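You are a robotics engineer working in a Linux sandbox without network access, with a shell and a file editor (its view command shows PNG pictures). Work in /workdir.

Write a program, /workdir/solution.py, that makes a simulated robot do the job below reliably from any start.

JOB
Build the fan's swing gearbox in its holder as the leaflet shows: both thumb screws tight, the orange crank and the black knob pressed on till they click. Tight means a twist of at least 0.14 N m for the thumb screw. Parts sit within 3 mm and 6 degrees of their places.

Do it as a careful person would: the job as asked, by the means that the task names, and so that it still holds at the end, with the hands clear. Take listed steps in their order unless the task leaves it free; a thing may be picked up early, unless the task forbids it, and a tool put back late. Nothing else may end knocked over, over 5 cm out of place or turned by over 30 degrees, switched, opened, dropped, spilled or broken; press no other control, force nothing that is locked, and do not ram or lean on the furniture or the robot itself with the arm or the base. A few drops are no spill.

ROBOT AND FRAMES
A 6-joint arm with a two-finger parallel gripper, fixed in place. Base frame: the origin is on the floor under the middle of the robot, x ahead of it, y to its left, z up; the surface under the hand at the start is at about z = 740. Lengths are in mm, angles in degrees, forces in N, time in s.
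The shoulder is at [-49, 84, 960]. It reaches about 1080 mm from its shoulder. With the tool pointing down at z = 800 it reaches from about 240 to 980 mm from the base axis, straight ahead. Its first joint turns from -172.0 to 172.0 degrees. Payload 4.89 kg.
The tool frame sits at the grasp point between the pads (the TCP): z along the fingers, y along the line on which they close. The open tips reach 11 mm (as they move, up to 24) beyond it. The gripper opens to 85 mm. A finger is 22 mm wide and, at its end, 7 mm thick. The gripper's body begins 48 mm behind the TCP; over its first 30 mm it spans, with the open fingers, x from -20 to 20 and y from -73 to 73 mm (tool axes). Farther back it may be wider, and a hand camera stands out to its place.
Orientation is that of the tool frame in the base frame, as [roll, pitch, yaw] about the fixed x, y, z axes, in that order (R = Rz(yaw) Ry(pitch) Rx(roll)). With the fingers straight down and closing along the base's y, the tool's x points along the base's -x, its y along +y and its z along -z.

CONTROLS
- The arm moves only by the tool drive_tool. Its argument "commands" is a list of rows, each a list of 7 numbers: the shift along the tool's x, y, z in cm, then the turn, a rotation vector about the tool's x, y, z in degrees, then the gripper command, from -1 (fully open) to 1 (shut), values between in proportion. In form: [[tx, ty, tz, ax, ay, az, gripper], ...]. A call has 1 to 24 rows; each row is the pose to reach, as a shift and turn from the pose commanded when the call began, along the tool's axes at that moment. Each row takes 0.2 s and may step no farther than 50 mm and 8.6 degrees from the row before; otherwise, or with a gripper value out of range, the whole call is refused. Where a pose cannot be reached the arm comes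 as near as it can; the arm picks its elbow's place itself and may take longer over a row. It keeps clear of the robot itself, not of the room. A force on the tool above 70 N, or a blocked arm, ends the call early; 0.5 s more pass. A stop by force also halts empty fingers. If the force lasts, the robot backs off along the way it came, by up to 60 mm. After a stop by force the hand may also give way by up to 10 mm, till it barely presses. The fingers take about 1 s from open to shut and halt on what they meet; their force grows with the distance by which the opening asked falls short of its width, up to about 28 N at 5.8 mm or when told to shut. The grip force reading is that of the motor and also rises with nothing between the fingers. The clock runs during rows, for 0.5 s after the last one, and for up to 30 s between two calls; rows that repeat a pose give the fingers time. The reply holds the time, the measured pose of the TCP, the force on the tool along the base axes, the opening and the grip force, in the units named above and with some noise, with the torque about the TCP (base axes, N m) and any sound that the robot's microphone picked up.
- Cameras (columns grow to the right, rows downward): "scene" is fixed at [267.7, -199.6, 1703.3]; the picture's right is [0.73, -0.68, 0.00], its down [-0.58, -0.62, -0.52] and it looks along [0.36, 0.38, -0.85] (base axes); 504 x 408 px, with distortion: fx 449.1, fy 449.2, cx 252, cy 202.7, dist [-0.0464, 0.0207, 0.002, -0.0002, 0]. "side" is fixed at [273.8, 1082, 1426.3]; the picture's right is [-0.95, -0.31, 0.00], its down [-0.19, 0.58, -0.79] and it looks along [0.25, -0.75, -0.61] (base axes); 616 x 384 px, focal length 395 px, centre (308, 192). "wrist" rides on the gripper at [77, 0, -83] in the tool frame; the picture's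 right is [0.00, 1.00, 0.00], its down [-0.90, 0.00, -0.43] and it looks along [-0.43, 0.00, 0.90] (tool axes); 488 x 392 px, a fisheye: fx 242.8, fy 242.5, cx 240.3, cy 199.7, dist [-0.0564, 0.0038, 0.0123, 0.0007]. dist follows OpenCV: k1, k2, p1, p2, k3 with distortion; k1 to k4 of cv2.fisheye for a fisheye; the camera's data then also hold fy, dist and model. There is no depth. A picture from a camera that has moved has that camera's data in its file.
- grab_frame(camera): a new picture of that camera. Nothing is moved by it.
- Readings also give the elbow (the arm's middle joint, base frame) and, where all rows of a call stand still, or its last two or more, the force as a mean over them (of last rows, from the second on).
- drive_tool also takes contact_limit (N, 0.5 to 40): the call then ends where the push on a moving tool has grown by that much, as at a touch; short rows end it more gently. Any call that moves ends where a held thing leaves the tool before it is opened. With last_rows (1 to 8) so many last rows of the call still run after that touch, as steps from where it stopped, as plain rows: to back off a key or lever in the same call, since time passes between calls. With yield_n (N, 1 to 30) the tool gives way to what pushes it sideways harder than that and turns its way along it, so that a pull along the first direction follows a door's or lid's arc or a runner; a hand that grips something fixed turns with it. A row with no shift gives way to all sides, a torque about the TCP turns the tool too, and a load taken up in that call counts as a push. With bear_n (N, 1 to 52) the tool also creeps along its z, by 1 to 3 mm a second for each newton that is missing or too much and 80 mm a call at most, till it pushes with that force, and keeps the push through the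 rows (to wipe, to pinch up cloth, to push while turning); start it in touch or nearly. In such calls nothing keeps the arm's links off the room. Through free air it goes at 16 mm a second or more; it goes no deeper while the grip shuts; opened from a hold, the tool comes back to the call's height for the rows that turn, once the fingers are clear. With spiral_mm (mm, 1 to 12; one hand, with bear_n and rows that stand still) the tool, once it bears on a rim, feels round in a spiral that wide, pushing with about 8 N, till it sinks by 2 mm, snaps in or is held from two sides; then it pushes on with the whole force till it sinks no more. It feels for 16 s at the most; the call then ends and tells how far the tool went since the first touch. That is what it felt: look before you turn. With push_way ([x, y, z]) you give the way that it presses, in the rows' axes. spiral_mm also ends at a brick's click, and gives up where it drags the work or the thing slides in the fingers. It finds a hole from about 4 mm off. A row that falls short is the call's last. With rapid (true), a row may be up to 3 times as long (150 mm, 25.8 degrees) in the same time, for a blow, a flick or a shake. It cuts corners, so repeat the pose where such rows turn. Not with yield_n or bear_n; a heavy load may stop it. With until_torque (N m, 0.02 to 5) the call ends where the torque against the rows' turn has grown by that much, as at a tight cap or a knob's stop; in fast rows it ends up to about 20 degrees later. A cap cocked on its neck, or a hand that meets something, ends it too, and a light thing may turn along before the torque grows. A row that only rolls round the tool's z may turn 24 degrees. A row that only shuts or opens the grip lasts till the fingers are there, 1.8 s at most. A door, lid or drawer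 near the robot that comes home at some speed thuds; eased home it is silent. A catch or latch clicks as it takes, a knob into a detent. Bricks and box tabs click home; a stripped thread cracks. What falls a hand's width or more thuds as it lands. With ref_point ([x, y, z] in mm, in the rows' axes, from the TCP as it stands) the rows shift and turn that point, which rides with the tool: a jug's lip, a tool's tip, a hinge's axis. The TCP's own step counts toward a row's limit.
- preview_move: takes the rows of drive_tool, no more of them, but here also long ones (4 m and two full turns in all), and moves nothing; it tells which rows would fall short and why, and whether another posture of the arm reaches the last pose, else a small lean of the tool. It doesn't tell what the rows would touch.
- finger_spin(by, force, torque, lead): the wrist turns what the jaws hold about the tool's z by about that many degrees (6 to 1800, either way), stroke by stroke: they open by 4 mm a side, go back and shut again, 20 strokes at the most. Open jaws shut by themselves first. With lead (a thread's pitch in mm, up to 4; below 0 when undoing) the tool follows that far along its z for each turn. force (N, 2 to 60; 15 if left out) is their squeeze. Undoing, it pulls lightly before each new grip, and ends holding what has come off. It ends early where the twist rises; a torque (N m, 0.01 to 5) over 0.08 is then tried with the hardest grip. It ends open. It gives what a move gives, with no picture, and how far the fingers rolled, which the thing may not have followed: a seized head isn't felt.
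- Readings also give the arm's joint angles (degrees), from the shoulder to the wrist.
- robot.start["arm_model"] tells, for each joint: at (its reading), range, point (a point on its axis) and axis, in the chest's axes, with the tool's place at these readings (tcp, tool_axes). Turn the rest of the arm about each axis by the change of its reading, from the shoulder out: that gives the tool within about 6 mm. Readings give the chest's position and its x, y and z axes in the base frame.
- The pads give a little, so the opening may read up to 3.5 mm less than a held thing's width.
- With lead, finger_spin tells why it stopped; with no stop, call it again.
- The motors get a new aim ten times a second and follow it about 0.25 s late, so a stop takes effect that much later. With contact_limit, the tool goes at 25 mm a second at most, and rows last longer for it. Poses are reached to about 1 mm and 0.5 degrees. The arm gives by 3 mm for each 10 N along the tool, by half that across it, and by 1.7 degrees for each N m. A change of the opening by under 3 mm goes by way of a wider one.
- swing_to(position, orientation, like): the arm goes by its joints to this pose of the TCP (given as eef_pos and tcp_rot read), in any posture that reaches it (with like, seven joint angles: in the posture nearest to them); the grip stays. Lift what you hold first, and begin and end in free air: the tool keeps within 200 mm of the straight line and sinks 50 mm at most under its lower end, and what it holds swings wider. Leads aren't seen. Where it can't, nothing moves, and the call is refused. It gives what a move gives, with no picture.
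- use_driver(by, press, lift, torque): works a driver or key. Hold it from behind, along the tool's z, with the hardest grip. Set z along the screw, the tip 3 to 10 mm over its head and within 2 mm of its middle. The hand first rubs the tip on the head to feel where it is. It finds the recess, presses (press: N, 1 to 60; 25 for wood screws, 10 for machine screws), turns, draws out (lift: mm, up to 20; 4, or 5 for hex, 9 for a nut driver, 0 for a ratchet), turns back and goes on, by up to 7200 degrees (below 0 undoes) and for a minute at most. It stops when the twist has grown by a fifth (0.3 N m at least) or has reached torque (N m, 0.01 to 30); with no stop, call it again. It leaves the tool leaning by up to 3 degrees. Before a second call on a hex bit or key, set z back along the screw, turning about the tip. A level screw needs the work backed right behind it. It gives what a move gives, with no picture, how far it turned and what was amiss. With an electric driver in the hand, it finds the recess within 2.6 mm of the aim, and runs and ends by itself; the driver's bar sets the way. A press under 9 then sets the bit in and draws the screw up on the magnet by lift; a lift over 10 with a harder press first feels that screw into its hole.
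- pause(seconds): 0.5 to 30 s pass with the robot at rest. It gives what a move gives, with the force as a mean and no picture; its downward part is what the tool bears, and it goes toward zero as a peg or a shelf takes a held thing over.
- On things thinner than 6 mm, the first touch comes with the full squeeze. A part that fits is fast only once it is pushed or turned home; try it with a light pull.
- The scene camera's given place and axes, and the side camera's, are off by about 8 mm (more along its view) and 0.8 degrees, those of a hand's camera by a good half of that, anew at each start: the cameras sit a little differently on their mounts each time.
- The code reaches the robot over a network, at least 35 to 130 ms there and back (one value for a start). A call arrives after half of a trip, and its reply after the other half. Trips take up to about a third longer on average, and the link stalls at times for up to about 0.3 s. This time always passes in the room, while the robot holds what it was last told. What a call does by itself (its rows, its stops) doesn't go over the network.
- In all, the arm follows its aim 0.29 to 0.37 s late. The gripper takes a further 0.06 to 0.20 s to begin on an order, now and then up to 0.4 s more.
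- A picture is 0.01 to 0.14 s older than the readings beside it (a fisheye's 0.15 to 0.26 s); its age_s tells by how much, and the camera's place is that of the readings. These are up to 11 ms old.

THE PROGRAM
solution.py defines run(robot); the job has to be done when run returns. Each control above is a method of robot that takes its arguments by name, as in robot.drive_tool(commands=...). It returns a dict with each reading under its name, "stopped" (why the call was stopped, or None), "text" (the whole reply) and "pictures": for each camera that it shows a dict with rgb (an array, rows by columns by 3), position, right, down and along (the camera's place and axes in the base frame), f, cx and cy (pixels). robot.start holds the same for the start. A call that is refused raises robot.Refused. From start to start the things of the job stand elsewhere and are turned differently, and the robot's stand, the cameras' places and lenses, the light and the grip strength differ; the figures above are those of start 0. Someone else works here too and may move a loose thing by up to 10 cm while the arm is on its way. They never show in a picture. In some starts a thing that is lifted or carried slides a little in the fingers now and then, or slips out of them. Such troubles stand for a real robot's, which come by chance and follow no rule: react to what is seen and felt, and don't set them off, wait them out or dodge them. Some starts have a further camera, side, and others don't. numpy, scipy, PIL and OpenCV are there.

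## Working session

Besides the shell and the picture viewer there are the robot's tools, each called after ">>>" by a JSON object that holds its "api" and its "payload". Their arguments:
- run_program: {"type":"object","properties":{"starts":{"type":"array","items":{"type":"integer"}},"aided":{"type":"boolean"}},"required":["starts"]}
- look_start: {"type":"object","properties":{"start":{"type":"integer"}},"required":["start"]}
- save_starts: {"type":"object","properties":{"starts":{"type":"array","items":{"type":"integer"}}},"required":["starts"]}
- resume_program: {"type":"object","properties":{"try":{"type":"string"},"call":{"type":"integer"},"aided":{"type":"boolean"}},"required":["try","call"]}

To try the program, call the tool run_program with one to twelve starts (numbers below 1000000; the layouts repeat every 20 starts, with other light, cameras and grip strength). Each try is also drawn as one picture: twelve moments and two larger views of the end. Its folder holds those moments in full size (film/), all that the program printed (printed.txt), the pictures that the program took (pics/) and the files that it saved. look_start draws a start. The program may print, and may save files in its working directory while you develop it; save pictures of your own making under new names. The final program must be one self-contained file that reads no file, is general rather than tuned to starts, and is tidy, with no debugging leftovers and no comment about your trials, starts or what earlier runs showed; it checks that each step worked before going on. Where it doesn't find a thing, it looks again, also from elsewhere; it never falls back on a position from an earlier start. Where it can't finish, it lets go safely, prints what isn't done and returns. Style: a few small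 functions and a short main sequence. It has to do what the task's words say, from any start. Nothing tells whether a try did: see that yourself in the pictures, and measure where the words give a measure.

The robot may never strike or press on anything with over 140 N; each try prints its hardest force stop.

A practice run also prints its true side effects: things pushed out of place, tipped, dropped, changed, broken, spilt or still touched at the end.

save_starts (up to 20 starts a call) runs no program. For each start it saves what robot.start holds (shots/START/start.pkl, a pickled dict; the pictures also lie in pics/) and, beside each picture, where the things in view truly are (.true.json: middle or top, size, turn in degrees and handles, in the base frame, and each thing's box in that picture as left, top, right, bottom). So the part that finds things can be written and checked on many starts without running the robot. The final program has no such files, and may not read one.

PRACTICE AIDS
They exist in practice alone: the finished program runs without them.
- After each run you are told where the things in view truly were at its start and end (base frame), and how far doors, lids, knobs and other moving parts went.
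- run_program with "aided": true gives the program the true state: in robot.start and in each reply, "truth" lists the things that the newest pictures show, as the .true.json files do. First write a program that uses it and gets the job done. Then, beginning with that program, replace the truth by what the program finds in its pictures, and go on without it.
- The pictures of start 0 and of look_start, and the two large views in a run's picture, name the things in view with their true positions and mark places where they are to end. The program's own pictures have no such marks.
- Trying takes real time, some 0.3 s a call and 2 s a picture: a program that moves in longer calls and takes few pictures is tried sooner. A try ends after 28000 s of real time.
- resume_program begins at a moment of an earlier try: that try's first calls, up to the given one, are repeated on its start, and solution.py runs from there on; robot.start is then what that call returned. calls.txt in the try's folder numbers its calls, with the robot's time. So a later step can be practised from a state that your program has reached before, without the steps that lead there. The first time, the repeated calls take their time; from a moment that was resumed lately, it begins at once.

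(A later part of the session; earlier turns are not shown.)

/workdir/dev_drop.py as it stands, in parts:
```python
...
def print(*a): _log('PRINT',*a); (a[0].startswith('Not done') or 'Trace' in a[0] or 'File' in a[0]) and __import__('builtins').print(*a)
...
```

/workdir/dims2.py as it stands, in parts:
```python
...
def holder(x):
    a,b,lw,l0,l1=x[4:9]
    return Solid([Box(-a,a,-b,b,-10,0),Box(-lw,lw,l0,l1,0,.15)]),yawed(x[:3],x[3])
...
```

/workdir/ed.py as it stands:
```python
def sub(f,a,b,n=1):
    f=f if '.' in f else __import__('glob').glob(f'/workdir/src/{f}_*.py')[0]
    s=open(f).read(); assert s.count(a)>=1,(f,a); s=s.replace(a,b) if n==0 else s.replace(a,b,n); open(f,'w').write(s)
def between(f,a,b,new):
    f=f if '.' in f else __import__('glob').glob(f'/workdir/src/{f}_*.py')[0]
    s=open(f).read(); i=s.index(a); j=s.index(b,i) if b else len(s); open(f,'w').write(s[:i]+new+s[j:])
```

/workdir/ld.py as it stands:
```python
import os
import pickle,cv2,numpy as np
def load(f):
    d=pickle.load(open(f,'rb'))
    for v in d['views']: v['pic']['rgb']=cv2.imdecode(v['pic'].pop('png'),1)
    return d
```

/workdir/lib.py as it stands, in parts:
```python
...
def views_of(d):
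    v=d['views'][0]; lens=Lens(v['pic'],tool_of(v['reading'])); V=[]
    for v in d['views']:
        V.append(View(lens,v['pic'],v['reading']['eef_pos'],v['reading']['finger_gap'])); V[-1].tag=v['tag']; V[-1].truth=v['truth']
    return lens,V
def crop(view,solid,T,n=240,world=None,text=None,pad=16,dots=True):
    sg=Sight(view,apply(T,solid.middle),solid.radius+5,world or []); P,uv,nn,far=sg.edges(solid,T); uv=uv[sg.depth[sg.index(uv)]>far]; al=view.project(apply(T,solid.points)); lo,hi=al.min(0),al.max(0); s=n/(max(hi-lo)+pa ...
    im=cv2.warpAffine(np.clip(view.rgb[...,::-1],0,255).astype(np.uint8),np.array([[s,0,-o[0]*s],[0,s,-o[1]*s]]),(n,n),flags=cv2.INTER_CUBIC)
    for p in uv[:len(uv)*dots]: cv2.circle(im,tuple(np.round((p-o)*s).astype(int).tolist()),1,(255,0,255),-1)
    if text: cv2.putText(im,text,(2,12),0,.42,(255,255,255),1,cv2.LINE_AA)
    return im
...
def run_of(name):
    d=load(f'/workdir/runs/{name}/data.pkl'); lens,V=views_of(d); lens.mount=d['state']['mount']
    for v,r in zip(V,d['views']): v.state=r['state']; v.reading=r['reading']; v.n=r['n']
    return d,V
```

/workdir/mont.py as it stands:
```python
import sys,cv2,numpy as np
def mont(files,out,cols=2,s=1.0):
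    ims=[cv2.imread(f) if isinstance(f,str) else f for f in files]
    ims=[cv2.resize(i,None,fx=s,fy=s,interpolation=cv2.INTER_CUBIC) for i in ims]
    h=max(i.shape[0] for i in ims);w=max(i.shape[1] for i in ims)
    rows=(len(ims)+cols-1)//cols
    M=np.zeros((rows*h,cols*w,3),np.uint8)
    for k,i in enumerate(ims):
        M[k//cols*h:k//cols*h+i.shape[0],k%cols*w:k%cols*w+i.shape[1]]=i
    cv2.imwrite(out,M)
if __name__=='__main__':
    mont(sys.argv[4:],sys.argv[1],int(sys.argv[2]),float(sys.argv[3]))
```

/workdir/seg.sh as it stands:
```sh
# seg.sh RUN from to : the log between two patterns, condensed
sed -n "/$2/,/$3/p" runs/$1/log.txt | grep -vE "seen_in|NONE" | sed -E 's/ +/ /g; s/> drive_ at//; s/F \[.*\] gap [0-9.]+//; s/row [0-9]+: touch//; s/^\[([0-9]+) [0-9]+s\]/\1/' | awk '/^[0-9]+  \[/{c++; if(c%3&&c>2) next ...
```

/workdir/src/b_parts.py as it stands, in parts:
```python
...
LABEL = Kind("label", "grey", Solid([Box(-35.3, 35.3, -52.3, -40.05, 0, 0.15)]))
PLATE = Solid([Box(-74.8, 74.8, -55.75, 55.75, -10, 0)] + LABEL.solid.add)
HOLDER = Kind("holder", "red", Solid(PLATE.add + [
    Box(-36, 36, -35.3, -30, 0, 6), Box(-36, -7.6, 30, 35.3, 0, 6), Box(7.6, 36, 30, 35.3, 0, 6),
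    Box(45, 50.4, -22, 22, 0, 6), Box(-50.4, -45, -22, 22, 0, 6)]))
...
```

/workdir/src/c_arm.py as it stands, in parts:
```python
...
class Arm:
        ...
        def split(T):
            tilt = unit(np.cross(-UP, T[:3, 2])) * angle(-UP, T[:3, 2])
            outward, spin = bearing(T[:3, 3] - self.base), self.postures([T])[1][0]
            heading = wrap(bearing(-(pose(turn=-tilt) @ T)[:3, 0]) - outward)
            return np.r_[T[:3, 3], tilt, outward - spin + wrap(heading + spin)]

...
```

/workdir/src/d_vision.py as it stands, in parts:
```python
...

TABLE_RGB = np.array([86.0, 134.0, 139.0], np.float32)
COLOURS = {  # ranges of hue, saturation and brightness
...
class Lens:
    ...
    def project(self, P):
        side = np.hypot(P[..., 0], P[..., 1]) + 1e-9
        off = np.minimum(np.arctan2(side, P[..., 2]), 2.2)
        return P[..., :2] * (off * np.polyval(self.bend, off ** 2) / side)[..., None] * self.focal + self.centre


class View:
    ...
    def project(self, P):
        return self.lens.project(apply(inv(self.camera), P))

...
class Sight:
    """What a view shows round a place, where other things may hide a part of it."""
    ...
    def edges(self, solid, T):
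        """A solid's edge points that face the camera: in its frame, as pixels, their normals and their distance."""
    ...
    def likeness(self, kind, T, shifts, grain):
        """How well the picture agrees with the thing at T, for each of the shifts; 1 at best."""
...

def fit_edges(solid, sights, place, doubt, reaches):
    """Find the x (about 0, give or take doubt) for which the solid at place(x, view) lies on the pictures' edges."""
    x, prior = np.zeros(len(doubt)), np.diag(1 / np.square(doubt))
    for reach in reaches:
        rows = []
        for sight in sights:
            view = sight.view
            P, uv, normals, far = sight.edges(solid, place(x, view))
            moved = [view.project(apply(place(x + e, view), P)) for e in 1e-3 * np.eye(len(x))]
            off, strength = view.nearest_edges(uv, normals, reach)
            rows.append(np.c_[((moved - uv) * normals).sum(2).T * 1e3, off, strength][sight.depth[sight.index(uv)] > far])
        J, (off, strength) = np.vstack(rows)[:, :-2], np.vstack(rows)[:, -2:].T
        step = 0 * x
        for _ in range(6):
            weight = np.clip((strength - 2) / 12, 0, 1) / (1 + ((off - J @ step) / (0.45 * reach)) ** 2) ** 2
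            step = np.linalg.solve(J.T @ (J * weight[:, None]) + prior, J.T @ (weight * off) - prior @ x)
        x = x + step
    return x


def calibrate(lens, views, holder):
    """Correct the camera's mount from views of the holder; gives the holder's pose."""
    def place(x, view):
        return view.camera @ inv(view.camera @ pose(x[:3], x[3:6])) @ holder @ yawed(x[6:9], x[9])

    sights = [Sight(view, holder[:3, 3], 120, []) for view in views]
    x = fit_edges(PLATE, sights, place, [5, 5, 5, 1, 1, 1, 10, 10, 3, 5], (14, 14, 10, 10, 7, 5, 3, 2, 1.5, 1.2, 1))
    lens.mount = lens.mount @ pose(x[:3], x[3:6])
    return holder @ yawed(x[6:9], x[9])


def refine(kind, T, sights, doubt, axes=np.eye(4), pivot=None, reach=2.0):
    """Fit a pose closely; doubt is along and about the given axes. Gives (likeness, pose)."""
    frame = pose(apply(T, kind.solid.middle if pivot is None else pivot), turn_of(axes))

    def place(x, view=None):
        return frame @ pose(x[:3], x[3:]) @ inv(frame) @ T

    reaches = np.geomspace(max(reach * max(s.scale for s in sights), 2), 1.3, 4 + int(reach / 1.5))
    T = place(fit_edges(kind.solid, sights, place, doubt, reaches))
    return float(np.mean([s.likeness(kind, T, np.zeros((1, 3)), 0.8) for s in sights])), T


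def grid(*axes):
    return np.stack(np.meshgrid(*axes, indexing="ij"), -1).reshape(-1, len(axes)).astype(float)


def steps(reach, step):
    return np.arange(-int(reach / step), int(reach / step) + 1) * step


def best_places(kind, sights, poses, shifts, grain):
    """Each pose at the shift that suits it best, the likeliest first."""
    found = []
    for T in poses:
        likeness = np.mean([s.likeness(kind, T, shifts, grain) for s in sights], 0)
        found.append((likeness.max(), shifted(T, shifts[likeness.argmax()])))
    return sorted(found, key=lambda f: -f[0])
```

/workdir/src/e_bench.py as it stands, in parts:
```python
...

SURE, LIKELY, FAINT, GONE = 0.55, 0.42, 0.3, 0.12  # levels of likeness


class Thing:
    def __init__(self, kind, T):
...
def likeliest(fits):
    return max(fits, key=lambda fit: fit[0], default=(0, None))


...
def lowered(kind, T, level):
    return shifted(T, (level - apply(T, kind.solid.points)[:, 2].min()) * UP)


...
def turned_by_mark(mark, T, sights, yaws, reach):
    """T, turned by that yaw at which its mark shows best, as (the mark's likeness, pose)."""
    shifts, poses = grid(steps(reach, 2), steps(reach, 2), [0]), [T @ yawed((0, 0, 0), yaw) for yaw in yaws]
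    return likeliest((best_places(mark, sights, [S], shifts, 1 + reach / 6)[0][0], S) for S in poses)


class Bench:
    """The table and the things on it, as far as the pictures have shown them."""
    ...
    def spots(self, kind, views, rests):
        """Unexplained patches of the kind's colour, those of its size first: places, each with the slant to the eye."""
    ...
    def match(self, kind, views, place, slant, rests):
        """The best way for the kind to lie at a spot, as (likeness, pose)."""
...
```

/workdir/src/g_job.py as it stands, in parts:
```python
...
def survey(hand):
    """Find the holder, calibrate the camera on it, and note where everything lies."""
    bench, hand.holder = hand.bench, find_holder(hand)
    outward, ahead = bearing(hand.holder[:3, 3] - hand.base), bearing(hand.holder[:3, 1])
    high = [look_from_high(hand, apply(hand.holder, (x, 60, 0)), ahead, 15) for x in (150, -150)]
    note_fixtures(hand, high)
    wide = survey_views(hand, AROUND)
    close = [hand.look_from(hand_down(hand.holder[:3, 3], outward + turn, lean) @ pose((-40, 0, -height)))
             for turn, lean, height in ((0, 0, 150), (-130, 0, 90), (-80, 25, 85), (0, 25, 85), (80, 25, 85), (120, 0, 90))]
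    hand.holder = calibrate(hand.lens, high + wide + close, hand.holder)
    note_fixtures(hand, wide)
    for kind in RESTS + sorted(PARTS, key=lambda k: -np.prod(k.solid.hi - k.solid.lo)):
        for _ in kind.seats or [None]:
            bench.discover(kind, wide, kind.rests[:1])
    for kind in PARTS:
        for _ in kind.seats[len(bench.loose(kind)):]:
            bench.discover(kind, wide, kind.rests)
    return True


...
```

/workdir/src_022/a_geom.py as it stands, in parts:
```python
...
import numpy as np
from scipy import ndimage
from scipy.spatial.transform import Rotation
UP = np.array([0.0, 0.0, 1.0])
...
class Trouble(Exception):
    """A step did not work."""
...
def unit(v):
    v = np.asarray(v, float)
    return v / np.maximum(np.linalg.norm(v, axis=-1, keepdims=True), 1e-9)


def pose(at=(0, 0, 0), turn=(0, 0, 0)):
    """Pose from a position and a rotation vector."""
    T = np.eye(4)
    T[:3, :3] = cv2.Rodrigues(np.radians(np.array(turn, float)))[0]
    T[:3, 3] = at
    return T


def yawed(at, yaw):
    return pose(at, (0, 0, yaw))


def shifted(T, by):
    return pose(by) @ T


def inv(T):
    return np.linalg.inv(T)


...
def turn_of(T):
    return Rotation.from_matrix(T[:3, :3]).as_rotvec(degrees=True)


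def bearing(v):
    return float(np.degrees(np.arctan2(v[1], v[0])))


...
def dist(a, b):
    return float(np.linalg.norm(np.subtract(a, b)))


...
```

```bash
cd /workdir && grep -E "survey" runs/023_start63/log.txt; sh seg.sh 023_start63 "== gear case" "NEVER" | grep -v PRINT | head -40; echo; sed -n '/DROPPED thumb/,$p' runs/023_start61/log.txt | grep -vE "PRINT|NONE|seen_in|choose_end" | sed -E 's/ +/ /g' | cut -c1-140 | tail -42
```

```text
[39 69s] survey v18 [361.97 638.03 752.61] -44.94 cpu 39
39 == gear case
43 follow v20 0.75 err [ 2.8 -3.7 2.6] tilt 0/0 yaw -111/-111 
45 follow v21 0.74 err [ 2.7 -3.8 2.6] tilt 0/0 yaw -112/-111 
49 take v22 w 56 gap 55.9 gf 33.8 lean 0 tip [ 0.7 0. 16.7] err [-0.3 -2.8 2.6] tilt 0/0 yaw -112/-112 
49 choose_end v22 drop 0.0 final True head -180 lean 0 
52 DROPPED gear case [-77. 3. 87.] from 78
53 TROUBLE put it slipped out of the fingers gap 55.9
53 == gear case
57 follow v24 -0.01 err [ 18.7 -64.4 78. ] tilt 0/6 yaw -45/-15 
57 discover v24 gear case err [ 2.6 -4.6 2.7] tilt 7/6 yaw -15/-15 cpu 53
61 follow v26 0.64 err [ 2.6 -4.5 2.5] tilt 6/6 yaw -15/-15 
63 follow v27 0.49 err [ 2.6 -4.5 2.4] tilt 6/6 yaw -15/-15 
67 take v28 w 56 gap 56.0 gf 33.5 lean 7 tip [ 0.5 -0.1 16.2] err [ 3.6 -1.5 2.4] tilt 6/6 yaw -15/-15 
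67 choose_end v28 drop 0.0 final True head -0 lean 0 
71 measure_grip v30 None mid [ 0.64 3.11 16.62] err [ 1.8 -2.3 2.4] tilt 0/1 yaw -45/-45 
71 choose_end v30 drop 0.0 final True head 0 lean 0 
74  [ 0.3 -0.08 6.39] err [ 2.3 -2. 2. ] tilt 0/1 yaw -45/-45  
75  [0.51 0.48 6.29] err [ 2.8 -2.7 1.9] tilt 0/1 yaw -45/-45  
76  [0.5 0.35 6.29] err [ 2.7 -2.8 1.9] tilt 0/1 yaw -45/-45  
81  [-0.21 0.04 6.49] err [ 2.9 -2.6 2.1] tilt 0/0 yaw -45/-45  
86  [ 0.3 -0.43 6.59] err [ 2. -2.3 2.2] tilt 0/1 yaw -45/-45  
91  [-0.93 2.43 4.2 ] err [ 2.2 -2.6 2.8] tilt 0/1 yaw -45/-45  
96  [-0.91 -0.85 6.29] err [ 2.9 -1.7 1.9] tilt 0/1 yaw -45/-45  
101  [1.43 1.02 6.89] err [ 2.8 -2.1 2.5] tilt 0/0 yaw -45/-45  
106  [-1.24 2.77 0.09] err [ 3.1 -2.1 2.7] tilt 0/0 yaw -45/-45  
106 lower v30 True drop 0.0 
110 is_seated v31 True err [ 2.1 -4.8 2.6] tilt 0/0 yaw -45/-45 
110 == brass bush
114 follow v33 0.80 err [ 3.1 -4.5 2.6] tilt 0/0 
116 follow v34 0.83 err [ 3. -4.5 2.6] tilt 0/0 
121 TROUBLE take the fingers didn't close on it gap 0.0
121 == brass bush
125 follow v36 0.85 err [ 5.2 -0.7 2.6] tilt 0/0 
127 follow v37 0.65 err [ 5.2 -0.8 2.6] tilt 0/0 
132 TROUBLE take the fingers didn't close on it gap 0.0
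132 == brass bush
136 follow v39 0.83 err [ 3.4 -3.6 2.6] tilt 0/0 
138 follow v40 0.66 err [ 3.5 -3.5 2.6] tilt 0/0 
143 TROUBLE take the fingers didn't close on it gap 0.0
143 == brass bush

[519 1110s] == thumb screw
[525 1130s] set_down v170 
[530 1141s] follow v172 0.20 err [1.4 9.7 2.9] tilt 90/66 
[530 1141s] discover v172 thumb screw err [-0.4 -0.2 -0.1] tilt 66/66 cpu 18
[532 1164s] follow v173 0.67 err [-0.4 -0.2 -0.1] tilt 66/66 
[534 1165s] > drive_ F [0.6, 0.5, 0.2] gap 31.4 row 6: touch
[536 1170s] TROUBLE take the fingers didn't close on it gap 21.4
[536 1170s] == thumb screw
[540 1177s] follow v175 0.69 err [-0.2 -0. -0.1] tilt 66/66 
[542 1186s] follow v176 0.73 err [-0.1 -0.1 -0.1] tilt 66/66 
[546 1192s] take v177 w 21.5 gap 21.2 gf 35.3 lean 6 tip [ 4.2 -0.1 21.1] err [-0.1 0.9 -0.1] tilt 66/66 
[547 1192s] > drive_ at [60.08 -5.23 83.69] err [-7.3 -0.8 42.6] tilt 61/0 F [0.1, -1.1, 0.6] gap 0.0 row 13: the held thing left the tool
[548 1196s] TROUBLE put it slipped out of the fingers gap 0.0
[548 1196s] == thumb screw
[552 1204s] follow v179 0.18 err [-7.3 -0.8 42.6] tilt 61/0 
[552 1204s] discover v179 thumb screw err [-0. 0. -0.1] tilt 90/90 cpu 18
[556 1228s] follow v181 0.56 err [-0.3 0.5 -0.1] tilt 90/90 
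[559 1239s] follow v182 0.59 err [-0.4 0.5 -0.1] tilt 90/90 
[563 1244s] take v183 w 21.5 gap 23.6 gf 33.6 lean 33 tip [-0.5 -0. 16.9] err [-1.4 -0.5 -0.1] tilt 90/90 
[568 1256s] measure_grip v185 None mid [ 0.99 -0.04 24.62] err [-0.2 0.4 0.6] tilt 0/1 
[571 1259s] > drive_ at [-51.71 -0.18 30.52] err [-0.1 0.2 0.3] tilt 0/1 F [0.5, 0.5, -0.4] gap 21.9 
[571 1262s] lower v185 True drop 0.0 
[575 1267s] is_seated v186 True err [-13.7 38. 34.3] tilt 0/180 
[627 1418s] > finger F [-0.6, -0.1, 0.5] gap 0.0 0.0 the jaws are shut, and hold nothing
[628 1420s] > finger F [0.4, -0.1, -0.2] gap 0.0 0.0 the jaws are shut, and hold nothing
[629 1423s] > finger F [0.8, 0.0, -0.4] gap 0.0 0.0 the jaws are shut, and hold nothing
[630 1425s] > finger F [-0.3, 0.9, 0.2] gap 0.0 0.0 the jaws are shut, and hold nothing
[631 1427s] > finger F [1.4, 0.5, -0.3] gap 0.0 0.0 the jaws are shut, and hold nothing
[632 1429s] > finger F [0.3, -0.3, -0.1] gap 0.0 0.0 the jaws are shut, and hold nothing
[633 1432s] > finger F [0.1, -0.3, -0.6] gap 0.0 0.0 the jaws are shut, and hold nothing
[634 1434s] > finger F [0.0, 0.5, 0.0] gap 0.0 0.0 the jaws are shut, and hold nothing
[634 1436s] tighten v186 False err [ 58.7 -34.7 29.8] tilt 0/180 
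[685 1578s] > finger F [0.5, 0.1, 0.2] gap 0.1 0.0 the jaws are shut, and hold nothing
[686 1580s] > finger F [-0.2, 1.6, -0.2] gap 0.1 0.0 the jaws are shut, and hold nothing
[687 1582s] > finger F [0.6, 0.8, -0.2] gap 0.1 0.0 the jaws are shut, and hold nothing
[688 1584s] > finger F [-0.2, 0.0, -0.6] gap 0.1 0.0 the jaws are shut, and hold nothing
[689 1587s] > finger F [0.5, 0.8, 0.5] gap 0.1 0.0 the jaws are shut, and hold nothing
[690 1589s] > finger F [-0.1, 0.9, 0.4] gap 0.1 0.0 the jaws are shut, and hold nothing
[691 1591s] > finger F [-0.4, -0.8, -0.4] gap 0.1 0.0 the jaws are shut, and hold nothing
[692 1593s] > finger F [0.9, 0.2, -0.4] gap 0.1 0.0 the jaws are shut, and hold nothing
[692 1596s] tighten v186 False err [ 58.7 -34.7 29.8] tilt 0/180 
[693 1599s] cpu 304.421944017
```

```bash
cd /workdir && export OMP_NUM_THREADS=1 OPENBLAS_NUM_THREADS=1; python - <<'EOF'
from lib import *
d,V=run_of('023_start61'); last={}
for i,v in enumerate(V):
    for u in v.truth:
        if u['name'] in('gear case','gearbox cover','clutch spindle') and (u['name'] not in last or dist(u['centre'],last[u['name']])>3) and i>130: print(i,v.n,v.tag,u['name'],u['centre'],u['yaw'],u['tilt']); last[u['name']]=u['centre']
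EOF
sed -n '/== thumb screw/,/DROPPED thumb.*from 38/p' runs/023_start61/log.txt | grep -vE "PRINT|NONE|seen_in|choose_end" | sed -E 's/ +/ /g' | cut -c1-150; grep "seen_in_place v186" runs/023_start61/log.txt
```

```text
131 400 ('clutch collar', 'take') gear case [256.0, 681.0, 769.0] -45.0 0
131 400 ('clutch collar', 'take') clutch spindle [247.0, 686.0, 787.0] -46.0 0
131 400 ('clutch collar', 'take') gearbox cover [213.0, 859.0, 756.0] 143.0 8
139 428 ('gearbox cover', 'locate') gearbox cover [195.0, 746.0, 755.0] -112.0 14
145 442 ('gearbox cover', 'put') gearbox cover [308.0, 737.0, 843.0] -45.0 2
146 444 ('gearbox cover', 'put') gearbox cover [255.0, 678.0, 840.0] -45.0 2
147 451 ('gearbox cover', 'is_seated') gearbox cover [254.0, 679.0, 794.0] -45.0 0
184 566 ('thumb screw', 'put') gear case [338.0, 688.0, 769.0] 14.0 13
184 566 ('thumb screw', 'put') clutch spindle [333.0, 688.0, 789.0] 15.0 16
184 566 ('thumb screw', 'put') gearbox cover [344.0, 691.0, 793.0] 10.0 13
[451 959s] == thumb screw
[455 965s] follow v149 0.86 err [-0.4 0.3 0.8] tilt 0/0 
[457 971s] follow v150 0.77 err [-0.9 -0. 0.8] tilt 0/0 
[461 976s] take v151 w 21.5 gap 22.1 gf 34.9 lean 0 tip [ 0.8 0.2 19.4] err [-0.9 -0. 0.8] tilt 0/0 
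[464 981s] DROPPED thumb screw [46. 77. 60.] from 55
[465 983s] TROUBLE put it slipped out of the fingers gap 22.1
[465 983s] == thumb screw
[469 988s] follow v153 0.91 err [-0.3 -0.3 0.8] tilt 0/0 
[471 994s] follow v154 0.90 err [-0.3 -0.3 0.8] tilt 0/0 
[475 998s] take v155 w 21.5 gap 21.5 gf 34.6 lean 0 tip [ 0.1 0.1 20.3] err [-0.3 -0.3 0.8] tilt 0/0 
[479 1006s] measure_grip v157 None mid [ 0.23 0.01 28.35] err [-1.2 -0.3 -0. ] tilt 0/0 
[482 1008s] > drive_ at [51.36 -0.08 33.1 ] err [-0.3 -0.6 -0.1] tilt 0/0 F [-1.3, 0.6, -1.3] gap 21.4 row 10: touch
[482 1011s] lower v157 True drop 0.0 
[486 1016s] is_seated v158 True err [-0.3 -0.5 0.3] tilt 0/0 
[486 1016s] == thumb screw
[490 1022s] follow v160 0.06 err [10.7 -7. 62.7] tilt 0/65 
[490 1022s] discover v160 thumb screw err [-0.3 0.3 -0.1] tilt 66/65 cpu 13
[494 1041s] follow v162 0.66 err [ 0.2 0.1 -0.1] tilt 66/65 
[496 1050s] follow v163 0.73 err [ 0.2 0.2 -0.1] tilt 66/65 
[500 1055s] take v164 w 21.5 gap 21.2 gf 34.8 lean 38 tip [-5.4 -1.4 19.1] err [-0.8 0.2 -0.1] tilt 66/65 
[503 1060s] DROPPED thumb screw [28. 74. 37.] from 38
[504 1061s] == thumb screw
[508 1069s] follow v166 0.10 err [ 12.9 -10.4 32.9] tilt 49/180 
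[508 1069s] discover v166 thumb screw err [-0.5 -0.1 0.8] tilt 180/180 cpu 18
[512 1092s] follow v168 0.68 err [-0.9 -0.1 0.8] tilt 180/180 
[515 1105s] follow v169 0.66 err [-0.9 -0.3 0.8] tilt 180/180 
[519 1110s] take v170 w 21.5 gap 21.4 gf 35.0 lean 30 tip [-1.2 -0.6 25.3] err [-0.9 0.7 0.8] tilt 180/180 
[519 1110s] == thumb screw
[525 1130s] set_down v170 
[530 1141s] follow v172 0.20 err [1.4 9.7 2.9] tilt 90/66 
[530 1141s] discover v172 thumb screw err [-0.4 -0.2 -0.1] tilt 66/66 cpu 18
[532 1164s] follow v173 0.67 err [-0.4 -0.2 -0.1] tilt 66/66 
[534 1165s] > drive_ F [0.6, 0.5, 0.2] gap 31.4 row 6: touch
[536 1170s] TROUBLE take the fingers didn't close on it gap 21.4
[536 1170s] == thumb screw
[540 1177s] follow v175 0.69 err [-0.2 -0. -0.1] tilt 66/66 
[542 1186s] follow v176 0.73 err [-0.1 -0.1 -0.1] tilt 66/66 
[546 1192s] take v177 w 21.5 gap 21.2 gf 35.3 lean 6 tip [ 4.2 -0.1 21.1] err [-0.1 0.9 -0.1] tilt 66/66 
[547 1192s] > drive_ at [60.08 -5.23 83.69] err [-7.3 -0.8 42.6] tilt 61/0 F [0.1, -1.1, 0.6] gap 0.0 row 13: the held thing left the tool
[548 1196s] TROUBLE put it slipped out of the fingers gap 0.0
[548 1196s] == thumb screw
[552 1204s] follow v179 0.18 err [-7.3 -0.8 42.6] tilt 61/0 
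[552 1204s] discover v179 thumb screw err [-0. 0. -0.1] tilt 90/90 cpu 18
[556 1228s] follow v181 0.56 err [-0.3 0.5 -0.1] tilt 90/90 
[559 1239s] follow v182 0.59 err [-0.4 0.5 -0.1] tilt 90/90 
[563 1244s] take v183 w 21.5 gap 23.6 gf 33.6 lean 33 tip [-0.5 -0. 16.9] err [-1.4 -0.5 -0.1] tilt 90/90 
[568 1256s] measure_grip v185 None mid [ 0.99 -0.04 24.62] err [-0.2 0.4 0.6] tilt 0/1 
[571 1259s] > drive_ at [-51.71 -0.18 30.52] err [-0.1 0.2 0.3] tilt 0/1 F [0.5, 0.5, -0.4] gap 21.9 
[571 1262s] lower v185 True drop 0.0 
[575 1267s] is_seated v186 True err [-13.7 38. 34.3] tilt 0/180 
[627 1418s] > finger F [-0.6, -0.1, 0.5] gap 0.0 0.0 the jaws are shut, and hold nothing
[628 1420s] > finger F [0.4, -0.1, -0.2] gap 0.0 0.0 the jaws are shut, and hold nothing
[629 1423s] > finger F [0.8, 0.0, -0.4] gap 0.0 0.0 the jaws are shut, and hold nothing
[630 1425s] > finger F [-0.3, 0.9, 0.2] gap 0.0 0.0 the jaws are shut, and hold nothing
[631 1427s] > finger F [1.4, 0.5, -0.3] gap 0.0 0.0 the jaws are shut, and hold nothing
[632 1429s] > finger F [0.3, -0.3, -0.1] gap 0.0 0.0 the jaws are shut, and hold nothing
[633 1432s] > finger F [0.1, -0.3, -0.6] gap 0.0 0.0 the jaws are shut, and hold nothing
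[634 1434s] > finger F [0.0, 0.5, 0.0] gap 0.0 0.0 the jaws are shut, and hold nothing
[634 1436s] tighten v186 False err [ 58.7 -34.7 29.8] tilt 0/180 
[685 1578s] > finger F [0.5, 0.1, 0.2] gap 0.1 0.0 the jaws are shut, and hold nothing
[686 1580s] > finger F [-0.2, 1.6, -0.2] gap 0.1 0.0 the jaws are shut, and hold nothing
[687 1582s] > finger F [0.6, 0.8, -0.2] gap 0.1 0.0 the jaws are shut, and hold nothing
[688 1584s] > finger F [-0.2, 0.0, -0.6] gap 0.1 0.0 the jaws are shut, and hold nothing
[689 1587s] > finger F [0.5, 0.8, 0.5] gap 0.1 0.0 the jaws are shut, and hold nothing
[690 1589s] > finger F [-0.1, 0.9, 0.4] gap 0.1 0.0 the jaws are shut, and hold nothing
[691 1591s] > finger F [-0.4, -0.8, -0.4] gap 0.1 0.0 the jaws are shut, and hold nothing
[692 1593s] > finger F [0.9, 0.2, -0.4] gap 0.1 0.0 the jaws are shut, and hold nothing
[692 1596s] tighten v186 False err [ 58.7 -34.7 29.8] tilt 0/180 
[693 1599s] cpu 304.421944017
[575 1267s]   seen_in_place v186 0.18 lift 0 
[575 1267s]   seen_in_place v186 0.18 lift 4.5 
[575 1267s]   seen_in_place v186 0.08 lift 7 
[575 1267s]   seen_in_place v186 0.08 lift 10 
```

```bash
cd /workdir && export OMP_NUM_THREADS=1 OPENBLAS_NUM_THREADS=1; cat > t29.py <<'EOF'
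# collect the survey views of all runs for calibration tests
from lib import *
import os
os.makedirs('cal',exist_ok=True)
for f in sorted(glob.glob('runs/0*/data.pkl')):
    name=f.split('/')[1]
    if int(name[:3])<16 or os.path.exists(f'cal/{name}.pkl'): continue
    d=pickle.load(open(f,'rb')); S=[v for v in d['views'] if v['tag']==('survey',)]
    if len(S)<16: continue
    pickle.dump(dict(views=S,state=d['state'],truth=d['truth']),open(f'cal/{name}.pkl','wb'))
EOF
python t29.py; ls cal | wc -l; python - <<'EOF'
from lib import *
d=load('cal/023_start63.pkl'); lens,V=views_of(d); m0=lens.mount.copy(); H0=d['views'][-1]['state']['holder']; print(H0[:3,3],bearing(H0[:3,0]))
ims=[crop(v,PLATE,H0,240,pad=40) for v in V[-5:]]
H=calibrate(lens,V[-16:],H0); e=inv(m0)@lens.mount; print(H[:3,3],e[:3,3],turn_of(e))
ims+=[crop(v,PLATE,H,240,pad=40) for v in V[-5:]]
for i in range(2):
    H=calibrate(lens,V[-16:],H); e=inv(m0)@lens.mount; print(H[:3,3],e[:3,3],turn_of(e))
mont(ims,'v/a.png',5)
EOF
grep -h -m1 survey runs/0{16,18,19,20,21,22,23}*/log.txt | sed -E 's/.*\[ *([-0-9.]+) +([-0-9.]+) +([-0-9.]+) *\].*/\3/' | tr '\n' ' '
```

```text
44
[369.41 634.04 750.  ] -45.19035754110014
[360.73 643.39 749.98] [ 6.51  6.8  -2.42] [-0.44  0.16 -0.08]
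[360.73 643.39 749.99] [ 6.52  6.82 -2.43] [-0.44  0.16 -0.08]
[360.73 643.39 749.99] [ 6.52  6.82 -2.43] [-0.44  0.16 -0.08]
749.87 750.17 749.92 749.88 750.32 749.9 750.17 749.96 749.86 750.22 749.81 749.7 749.72 750.31 749.89 750.38 750.15 750.2 749.94 749.93 750.2 750.09 749.92 749.97 749.73 749.68 749.58 750.09 750.01 750.23 750.09 749.76 749.75 750.13 750.5 750.16 749.99 749.89 750.25 749.62 752.61 749.95 749.96 749.63 
```

View /workdir/v/a.png

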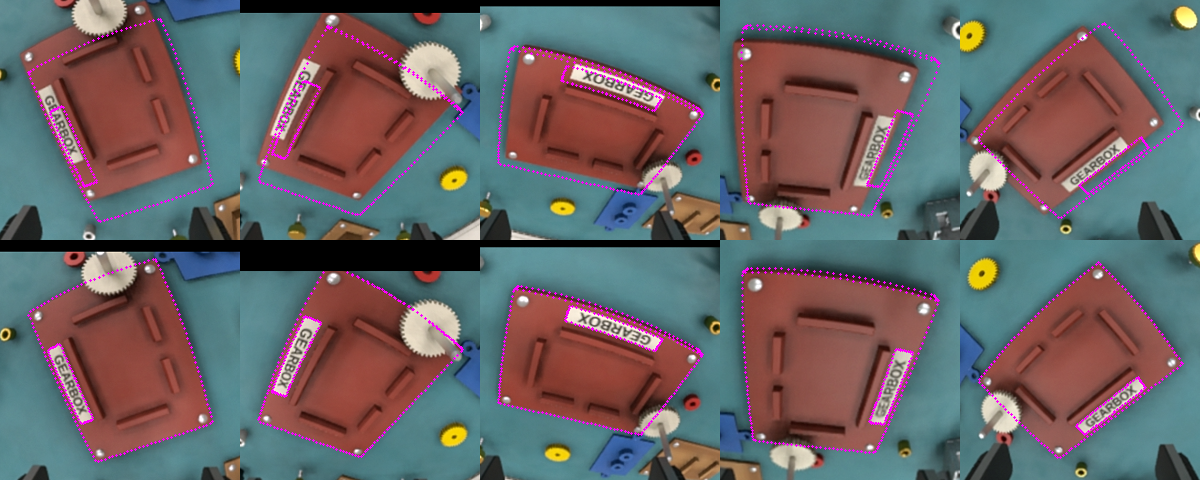

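```bash
cd /workdir && export OMP_NUM_THREADS=1 OPENBLAS_NUM_THREADS=1; cat > /tmp/e.py <<'EOF'
from ed import *
sub('a','from scipy import ndimage','from scipy import ndimage, optimize')
sub('d','def fit_edges(solid, sights, place, doubt, reaches):','def fit_edges(solid, sights, place, doubt, reaches, guess=0.0):')
sub('d','x, prior = np.zeros(len(doubt)), np.diag','x, prior = np.zeros(len(doubt)) + guess, np.diag')
between('d','def calibrate','def refine','')
open('src/d_vision.py','a').write('''

def calibrate(lens, views, holder):
    """Correct the camera's mount by the holder's middle in each view, then by its edges. Gives the holder's pose."""
    def place(x, view):
        return view.camera @ inv(view.camera @ pose(x[:3], x[3:6])) @ holder @ yawed(x[6:9], x[9])

    def misses(x):
        return np.hstack([x / doubt] + [np.subtract(*v.project([place(x, v)[:3, 3], T[:3, 3]])) / 2 for v, T in zip(views, rough)])

    sights, doubt = [Sight(view, holder[:3, 3], 140, []) for view in views], [5, 5, 5, 1, 1, 1, 10, 10, 3, 5]
    rough = [best_places(HOLDER, [sight], [holder], grid(steps(45, 1.5), steps(45, 1.5), [0]), 4)[0][1] for sight in sights]
    x = optimize.least_squares(misses, np.zeros(10), loss="soft_l1").x
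    x = fit_edges(PLATE, sights, place, doubt, (10, 10, 7, 7, 5, 3, 2, 1.5, 1.2, 1), x)
    lens.mount = lens.mount @ pose(x[:3], x[3:6])
    return holder @ yawed(x[6:9], x[9])
''')
EOF
PYTHONPATH=. python /tmp/e.py; cat > t30.py <<'EOF'
from lib import *
import sys
def go(f):
    d=load(f); lens,V=views_of(d); m0=lens.mount.copy(); H0=d['views'][-1]['state']['holder']; rng=np.random.default_rng(len(f)+sum(map(ord,f))); t=time.process_time()
    H=calibrate(lens,V[-16:],H0); m1=lens.mount.copy(); t=time.process_time()-t
    lk=lambda H:np.mean([Sight(v,H[:3,3],120,[]).likeness(HOLDER,H,np.zeros((1,3)),0.8) for v in V[-6:]])
    o=[f,dist(m1[:3,3],m0[:3,3]),dist(H[:3,3],d['state']['holder'][:3,3]),H[2,3],lk(H),t]; E=[]
    lens.mount=d['state']['mount']; o.append(lk(d['state']['holder']))
    for k in range(4):
        e=unit(rng.normal(size=3))*rng.uniform(10,18); lens.mount=m1@pose(e,rng.normal(size=3)*.7)
        G=calibrate(lens,V[-16:],H@yawed(np.r_[unit(rng.normal(size=2))*rng.uniform(8,20),0],rng.normal()*1.5)); E.append((round(dist(G[:3,3],H[:3,3])+dist(lens.mount[:3,3],m1[:3,3]),1),round(lk(G),2)))
    return o,E
import multiprocessing as mp
R=mp.Pool(2).map(go,sorted(glob.glob('cal/*')),1)
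A=np.array([r[0][1:] for r in R]); print(np.percentile(A,[0,5,50,95,100],axis=0))
for o,E in R:
    if o[2]>.5 or max(E)[0]>.7: print(o[0],np.array(o[1:]),np.array(E).ravel())
EOF
time python t30.py
```

```text
[[  1.32   0.   749.58   0.56   3.46   0.5 ]
 [  2.76   0.   749.63   0.72   3.96   0.73]
 [  6.76   0.   749.97   0.79   4.46   0.79]
 [ 12.     0.01 750.37   0.8    5.27   0.8 ]
 [ 17.57   6.1  752.18   0.81   5.46   0.81]]
cal/020_start43.pkl [  7.31   0.   749.96   0.78   4.46   0.78] [3.1  0.69 0.   0.78 0.2  0.78 0.1  0.78]
cal/021_start51.pkl [  2.76   0.   750.23   0.73   3.98   0.73] [9.5  0.46 0.1  0.73 0.2  0.73 0.2  0.73]
cal/023_start63.pkl [  9.72   6.1  749.98   0.78   5.24   0.5 ] [0.1  0.78 0.   0.78 0.   0.78 0.1  0.78]
cal/023_start64.pkl [  4.46   0.   749.95   0.8    5.46   0.8 ] [5.8  0.58 0.   0.8  0.   0.8  0.   0.8 ]
cal/023_start66.pkl [ 17.57   4.58 752.18   0.56   5.26   0.79] [8.9  0.79 8.9  0.79 8.8  0.79 8.9  0.79]
real	9m28.054s
user	16m50.441s
sys	1m40.373s
```

```bash
cd /workdir && export OMP_NUM_THREADS=1 OPENBLAS_NUM_THREADS=1; cat > t31.py <<'EOF'
from lib import *
import sys
def variants(lens,views,holder):
    def place(x, view): return view.camera @ inv(view.camera @ pose(x[:3], x[3:6])) @ holder @ yawed(x[6:9], x[9])
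    sights, doubt = [Sight(view, holder[:3, 3], 140, []) for view in views], [5, 5, 5, 1, 1, 1, 10, 10, 3, 5]
    rough = [best_places(HOLDER, [s], [holder], grid(steps(45, 1.5), steps(45, 1.5), [0]), 4)[0] for s in sights[-6:]]
    def misses(x): return np.hstack([x / [5,5,2,.2,.2,.2,10,10,.2,1]] + [np.subtract(*v.project([place(x, v)[:3, 3], T[:3, 3]])) / 3 for v, (_,T) in zip(views[-6:], rough)])
    x0 = optimize.least_squares(misses, np.zeros(10), loss="soft_l1").x
    A=fit_edges(PLATE, sights, place, doubt, (14,14,10, 10, 7, 5, 3, 2, 1.5, 1.2, 1))
    B=fit_edges(PLATE, sights, place, doubt, (14,14,10, 10, 7, 5, 3, 2, 1.5, 1.2, 1),x0)
    return [(lens.mount@pose(x[:3],x[3:6]),holder@yawed(x[6:9],x[9])) for x in (x0,A,B)],min(r[0] for r in rough)
def go(f):
    d=load(f); lens,V=views_of(d); m0=lens.mount.copy(); H0=d['views'][-1]['state']['holder']; rng=np.random.default_rng(len(f)+sum(map(ord,f)))
    m1,H=d['state']['mount'],d['state']['holder']
    if 'start63' in f: m1,H=m0@pose([6.52,6.82,-2.43],[-.44,.16,-.08]),yawed([360.73,643.39,750],-45)
    E=[]
    for k in range(4):
        e=unit(rng.normal(size=3))*rng.uniform(10,18); lens.mount=m1@pose(e,rng.normal(size=3)*.7); G=H@yawed(np.r_[unit(rng.normal(size=2))*rng.uniform(8,20),0],rng.normal()*1.5)
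        if k==3: lens.mount,G=m0,H0
        r,w=variants(lens,V[-16:],G); E.append((f,k,np.array([dist(G[:3,3],H[:3,3])+dist(m[:3,3],m1[:3,3]) for m,G in r]),round(w,2),e))
    return E
import multiprocessing as mp
R=sum(mp.Pool(2).map(go,sorted(glob.glob('cal/*'))[-26:],1),[])
A=np.array([r[2] for r in R]); print(len(A),(A>.8).sum(0),np.percentile(A[:,0],[50,90,100]))
for r in R:
    if r[2][2]>.8: print(*r)
EOF
time python t31.py
```

```text
104 [104  40   5] [ 7.6  16.21 26.91]
cal/020_start43.pkl 0 [26.91 23.67 22.64] 0.51 [  2.53   1.21 -15.72]
cal/021_start51.pkl 0 [25.25 34.4  27.88] 0.49 [  2.53   1.21 -15.72]
cal/022_start56.pkl 0 [21.44 88.    9.25] 0.52 [  2.16 -11.35 -13.51]
cal/023_start64.pkl 0 [23.1  52.7   8.14] 0.53 [  2.16 -11.35 -13.51]
cal/023_start66.pkl 3 [26.68  0.17 30.92] 0.51 [-2.56 -4.31 16.07]
real	3m6.519s
user	5m38.850s
sys	0m25.085s
```

```bash
cd /workdir && export OMP_NUM_THREADS=1 OPENBLAS_NUM_THREADS=1; cat > /tmp/e.py <<'EOF'
from ed import *
between('d','def calibrate',None,'''def calibrate(lens, far, close, holder):
    """Correct the camera's mount by where the holder seems to be in each view, then by its edges. Gives the holder's pose."""
    def place(x, view):
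        return view.camera @ inv(view.camera @ pose(x[:3], x[3:6])) @ holder @ yawed(x[6:9], x[9])

    def misses(x):
        return np.hstack([x / doubt] + [(place(x, view) - T)[:3, 3] / 3 for view, T in zip(close, rough)])

    sights, doubt = [Sight(view, holder[:3, 3], 140, []) for view in far + close], [5, 5, 10, 1, 1, 1, 10, 10, 3, 5]
    poses, shifts = [shifted(holder, z * UP) for z in steps(36, 6)], grid(steps(50, 2), steps(50, 2), [0])
    rough = [best_places(HOLDER, [sight], poses, shifts, 4)[0][1] for sight in sights[len(far):]]
    x = optimize.least_squares(misses, np.zeros(10), loss="soft_l1").x
    x = fit_edges(PLATE, sights, place, doubt, (10, 10, 7, 7, 5, 3, 2, 1.5, 1.2, 1), x)
    if np.mean([s.likeness(HOLDER, place(x, s.view), np.zeros((1, 3)), 0.8) for s in sights[len(far):]]) < SURE:
        raise Trouble("the views of the holder don't agree")
    lens.mount = lens.mount @ pose(x[:3], x[3:6])
    return holder @ yawed(x[6:9], x[9])
''')
sub('g','high + wide + close','high + wide, close')
sub('e','''SURE, LIKELY, FAINT, GONE = 0.55, 0.42, 0.3, 0.12  # levels of likeness


''','')
sub('d','TABLE_RGB = ','''SURE, LIKELY, FAINT, GONE = 0.55, 0.42, 0.3, 0.12  # levels of likeness
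TABLE_RGB = ''')
EOF
PYTHONPATH=. python /tmp/e.py; cat > t31.py <<'EOF'
from lib import *
import sys,zlib
def go(f):
    d=load(f); lens,V=views_of(d); m0=lens.mount.copy(); H0=d['views'][-1]['state']['holder']; rng=np.random.default_rng(zlib.crc32(f.encode()))
    m1,H=d['state']['mount'],d['state']['holder']
    if 'start63' in f: m1,H=m0@pose([6.52,6.82,-2.43],[-.44,.16,-.08]),yawed([360.73,643.39,750],-45)
    E=[]
    for k in range(4):
        e=np.r_[unit(rng.normal(size=2))*rng.uniform(5,15),rng.uniform(-28,28)]; lens.mount=m1@pose(e,rng.normal(size=3)*.7)
        if k==3: lens.mount=m0; e=(inv(m1)@m0)[:3,3]
        b=Bench(); L=[likeliest(b.match(HOLDER,[v],p,s,HOLDER.rests) for p,s in b.spots(HOLDER,[v],HOLDER.rests)[:2]) for v in V[-18:-16]]
        G=L[1][1]; err=99
        if G is not None:
            G=turned_by_mark(LABEL,G,b.sights([V[-17]],G[:3,3],120),(0,180),6)[1]; G=lowered(HOLDER,G,740)
            try: G=calibrate(lens,V[-16:-6],V[-6:],G); err=dist(G[:3,3],H[:3,3])+dist(lens.mount[:3,3],m1[:3,3])
            except Trouble: err=98
        E.append((f,k,round(err,1),np.array([L[0][0],L[1][0]]),e))
    return E
import multiprocessing as mp
R=sum(mp.Pool(2).map(go,sorted(glob.glob('cal/*'))[-int(sys.argv[1]):],1),[])
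print(len(R),'real errors',np.std([r[4] for r in R if r[1]==3],0),np.abs([r[4] for r in R if r[1]==3]).max(0),'real find',np.min([r[3] for r in R if r[1]==3],0))
for r in R:
    if r[2]>.8 or r[3].min()<.42: print(*r)
EOF
time python t31.py 24
```

```text
Still running in the background as job /tmp/bash_jobs.1000/e69e7f59464f (pid 6580).
```

```bash
cd /workdir && cat /tmp/bash_jobs.1000/e69e7f59464f/stdout | cut -c1-100 | head -40
```

```text
96 real errors [2.69 3.52 6.69] [ 6.52  6.85 16.76] real find [0.6 0.6]
```

```bash
cd /workdir && grep -h -A8 "take v.*tilt 180/180" runs/02[123]*/log.txt | grep -E "take v|choose_end|drive_|follow|set_down" | sed -E 's/ +/ /g; s/^\[[0-9]+ [0-9]+s\]//; s/F \[.*//; s/gap.*lean/lean/; s/err \[[^]]*\]//; s/final False head [-0-9]+//; s/ v[0-9]+//; s/> drive_ at \[[^]]*\]/touch/' | uniq | tr -d '\n' | sed 's/ take/\n/g' | cut -c1-170 | head -24; export OMP_NUM_THREADS=1; grep -n "set_down v" runs/023_start62/log.txt | tail -3
```

```text
 w 21.5 lean 60 tip [ 3.9 -2.1 18.7]  tilt 180/180  choose_end drop 8.0  lean 41  set_down  follow 0.91  tilt 0/0  follow 0.87  tilt 0/0 
 w 21.5 lean 60 tip [ 1.1 5.4 19.1]  tilt 180/180  choose_end drop 0.0  lean 60  touch  tilt 180/180  TROUBLE set_down it slipped out of the fingers gap 0.0 follow 0.13  
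 w 21.5 lean 60 tip [ 2.1 4.1 19.8]  tilt 180/180  choose_end drop 0.0  lean 60  touch  tilt 180/180  set_down  follow 0.74  tilt 180/180  follow 0.73  tilt 180/180 
 w 21.5 lean 60 tip [-3. -2.9 18.9]  tilt 180/180  choose_end drop 11.0  lean 51  set_down  follow 0.26  tilt 90/65  follow 0.67  tilt 66/65 
 w 21.5 lean 60 tip [-4.2 2.1 18.7]  tilt 180/180  choose_end drop 8.0  lean 40  set_down  follow 0.22  tilt 90/66  follow 0.66  tilt 66/66 
 w 21.5 lean 60 tip [ 0.5 4.7 18.9]  tilt 180/180  choose_end drop 0.0  lean 60  touch  tilt 180/180  set_down  follow 0.12  tilt 0/90  follow 0.62  tilt 90/90 
 w 21.5 lean 60 tip [-4.3 1.3 19.5]  tilt 180/180  choose_end drop 5.0  lean 34  set_down  follow 0.63  tilt 90/90  follow 0.61  tilt 90/90 
 w 21.5 lean 60 tip [ 3.2 3. 19.1]  tilt 180/180  choose_end drop 11.0  lean 51  set_down  follow 0.01  tilt 90/65  follow 0.67  tilt 66/65 
 w 21.5 lean 60 tip [ 4.2 0.9 19.6]  tilt 180/180  choose_end drop 5.0  lean 32  set_down  follow 0.11  tilt 0/180  follow 0.76  tilt 180/180 
 w 21.5 lean 60 tip [ 2.5 2. 19.2]  tilt 180/180  choose_end drop 11.0  lean 47  set_down  follow 0.61  tilt 90/90  follow 0.63  tilt 90/90 
 w 21.5 lean 30 tip [-1.2 -0.6 25.3]  tilt 180/180  choose_end drop 8.0  lean 64  set_down  follow 0.20  tilt 90/66  follow 0.67  tilt 66/66 
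 w 21.5 lean 30 tip [-0.1 0.4 24.7]  tilt 180/180  choose_end drop 0.0  lean 30  touch  tilt 180/180  set_down  follow 0.72  tilt 180/180  follow 0.71  tilt 180/180 
 w 21.5 lean 60 tip [ 1.1 4.5 18.7]  tilt 180/180  choose_end drop 0.0  lean 60  touch  tilt 180/180  set_down  follow 0.72  tilt 180/180 
 w 21.5 lean 60 tip [ 0.7 3.9 19.4]  tilt 180/180  choose_end drop 0.0  lean 60  touch  tilt 180/180  set_down  follow 0.73  tilt 180/180  follow 0.72  tilt 180/180 
 w 21.5 lean 60 tip [ 0.3 4.3 19. ]  tilt 180/180  choose_end drop 0.0  lean 60  touch  tilt 180/180  set_down  follow 0.75  tilt 180/180  follow 0.70  tilt 180/180 
 w 21.5 lean 60 tip [ 1.1 4.5 19. ]  tilt 180/180  choose_end drop 0.0  lean 60  touch  tilt 180/180  set_down  follow 0.75  tilt 180/180  follow 0.71  tilt 180/180 
 w 21.5 lean 60 tip [ 0.5 4.4 19.3]  tilt 180/180  choose_end drop 0.0  lean 60  touch  tilt 180/180  set_down  follow 0.73  tilt 180/180  follow 0.72  tilt 180/180 
 w 21.5 lean 60 tip [ 0.8 4.2 19.3]  tilt 180/180  choose_end drop 0.0  lean 60  touch  tilt 180/180  set_down  follow 0.71  tilt 180/180 
 w 21.5 lean 60 tip [ 0.4 4.6 19.1]  tilt 180/180  choose_end drop 0.0  lean 60  touch  tilt 180/180  set_down  follow 0.75  tilt 180/180  follow 0.70  tilt 180/180 
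 w 21.5 lean 60 tip [ 0.9 4.7 19.4]  tilt 180/180  choose_end drop 0.0  lean 60  touch  tilt 180/180  set_down  follow 0.72  tilt 180/180  follow 0.73  tilt 180/180 
 w 21.5 lean 60 tip [ 0.4 4.8 18.6]  tilt 180/180  choose_end drop 0.0  lean 60  touch  tilt 180/180  set_down  follow 0.72  tilt 180/180 
 w 21.5 lean 60 tip [ 0.2 4.5 18.6]  tilt 180/180  choose_end drop 0.0  lean 60  touch  tilt 180/180  set_down 
532:[761 1632s]  set_down v226  
542:[775 1662s]  set_down v230  
552:[789 1693s] set_down v234  
```

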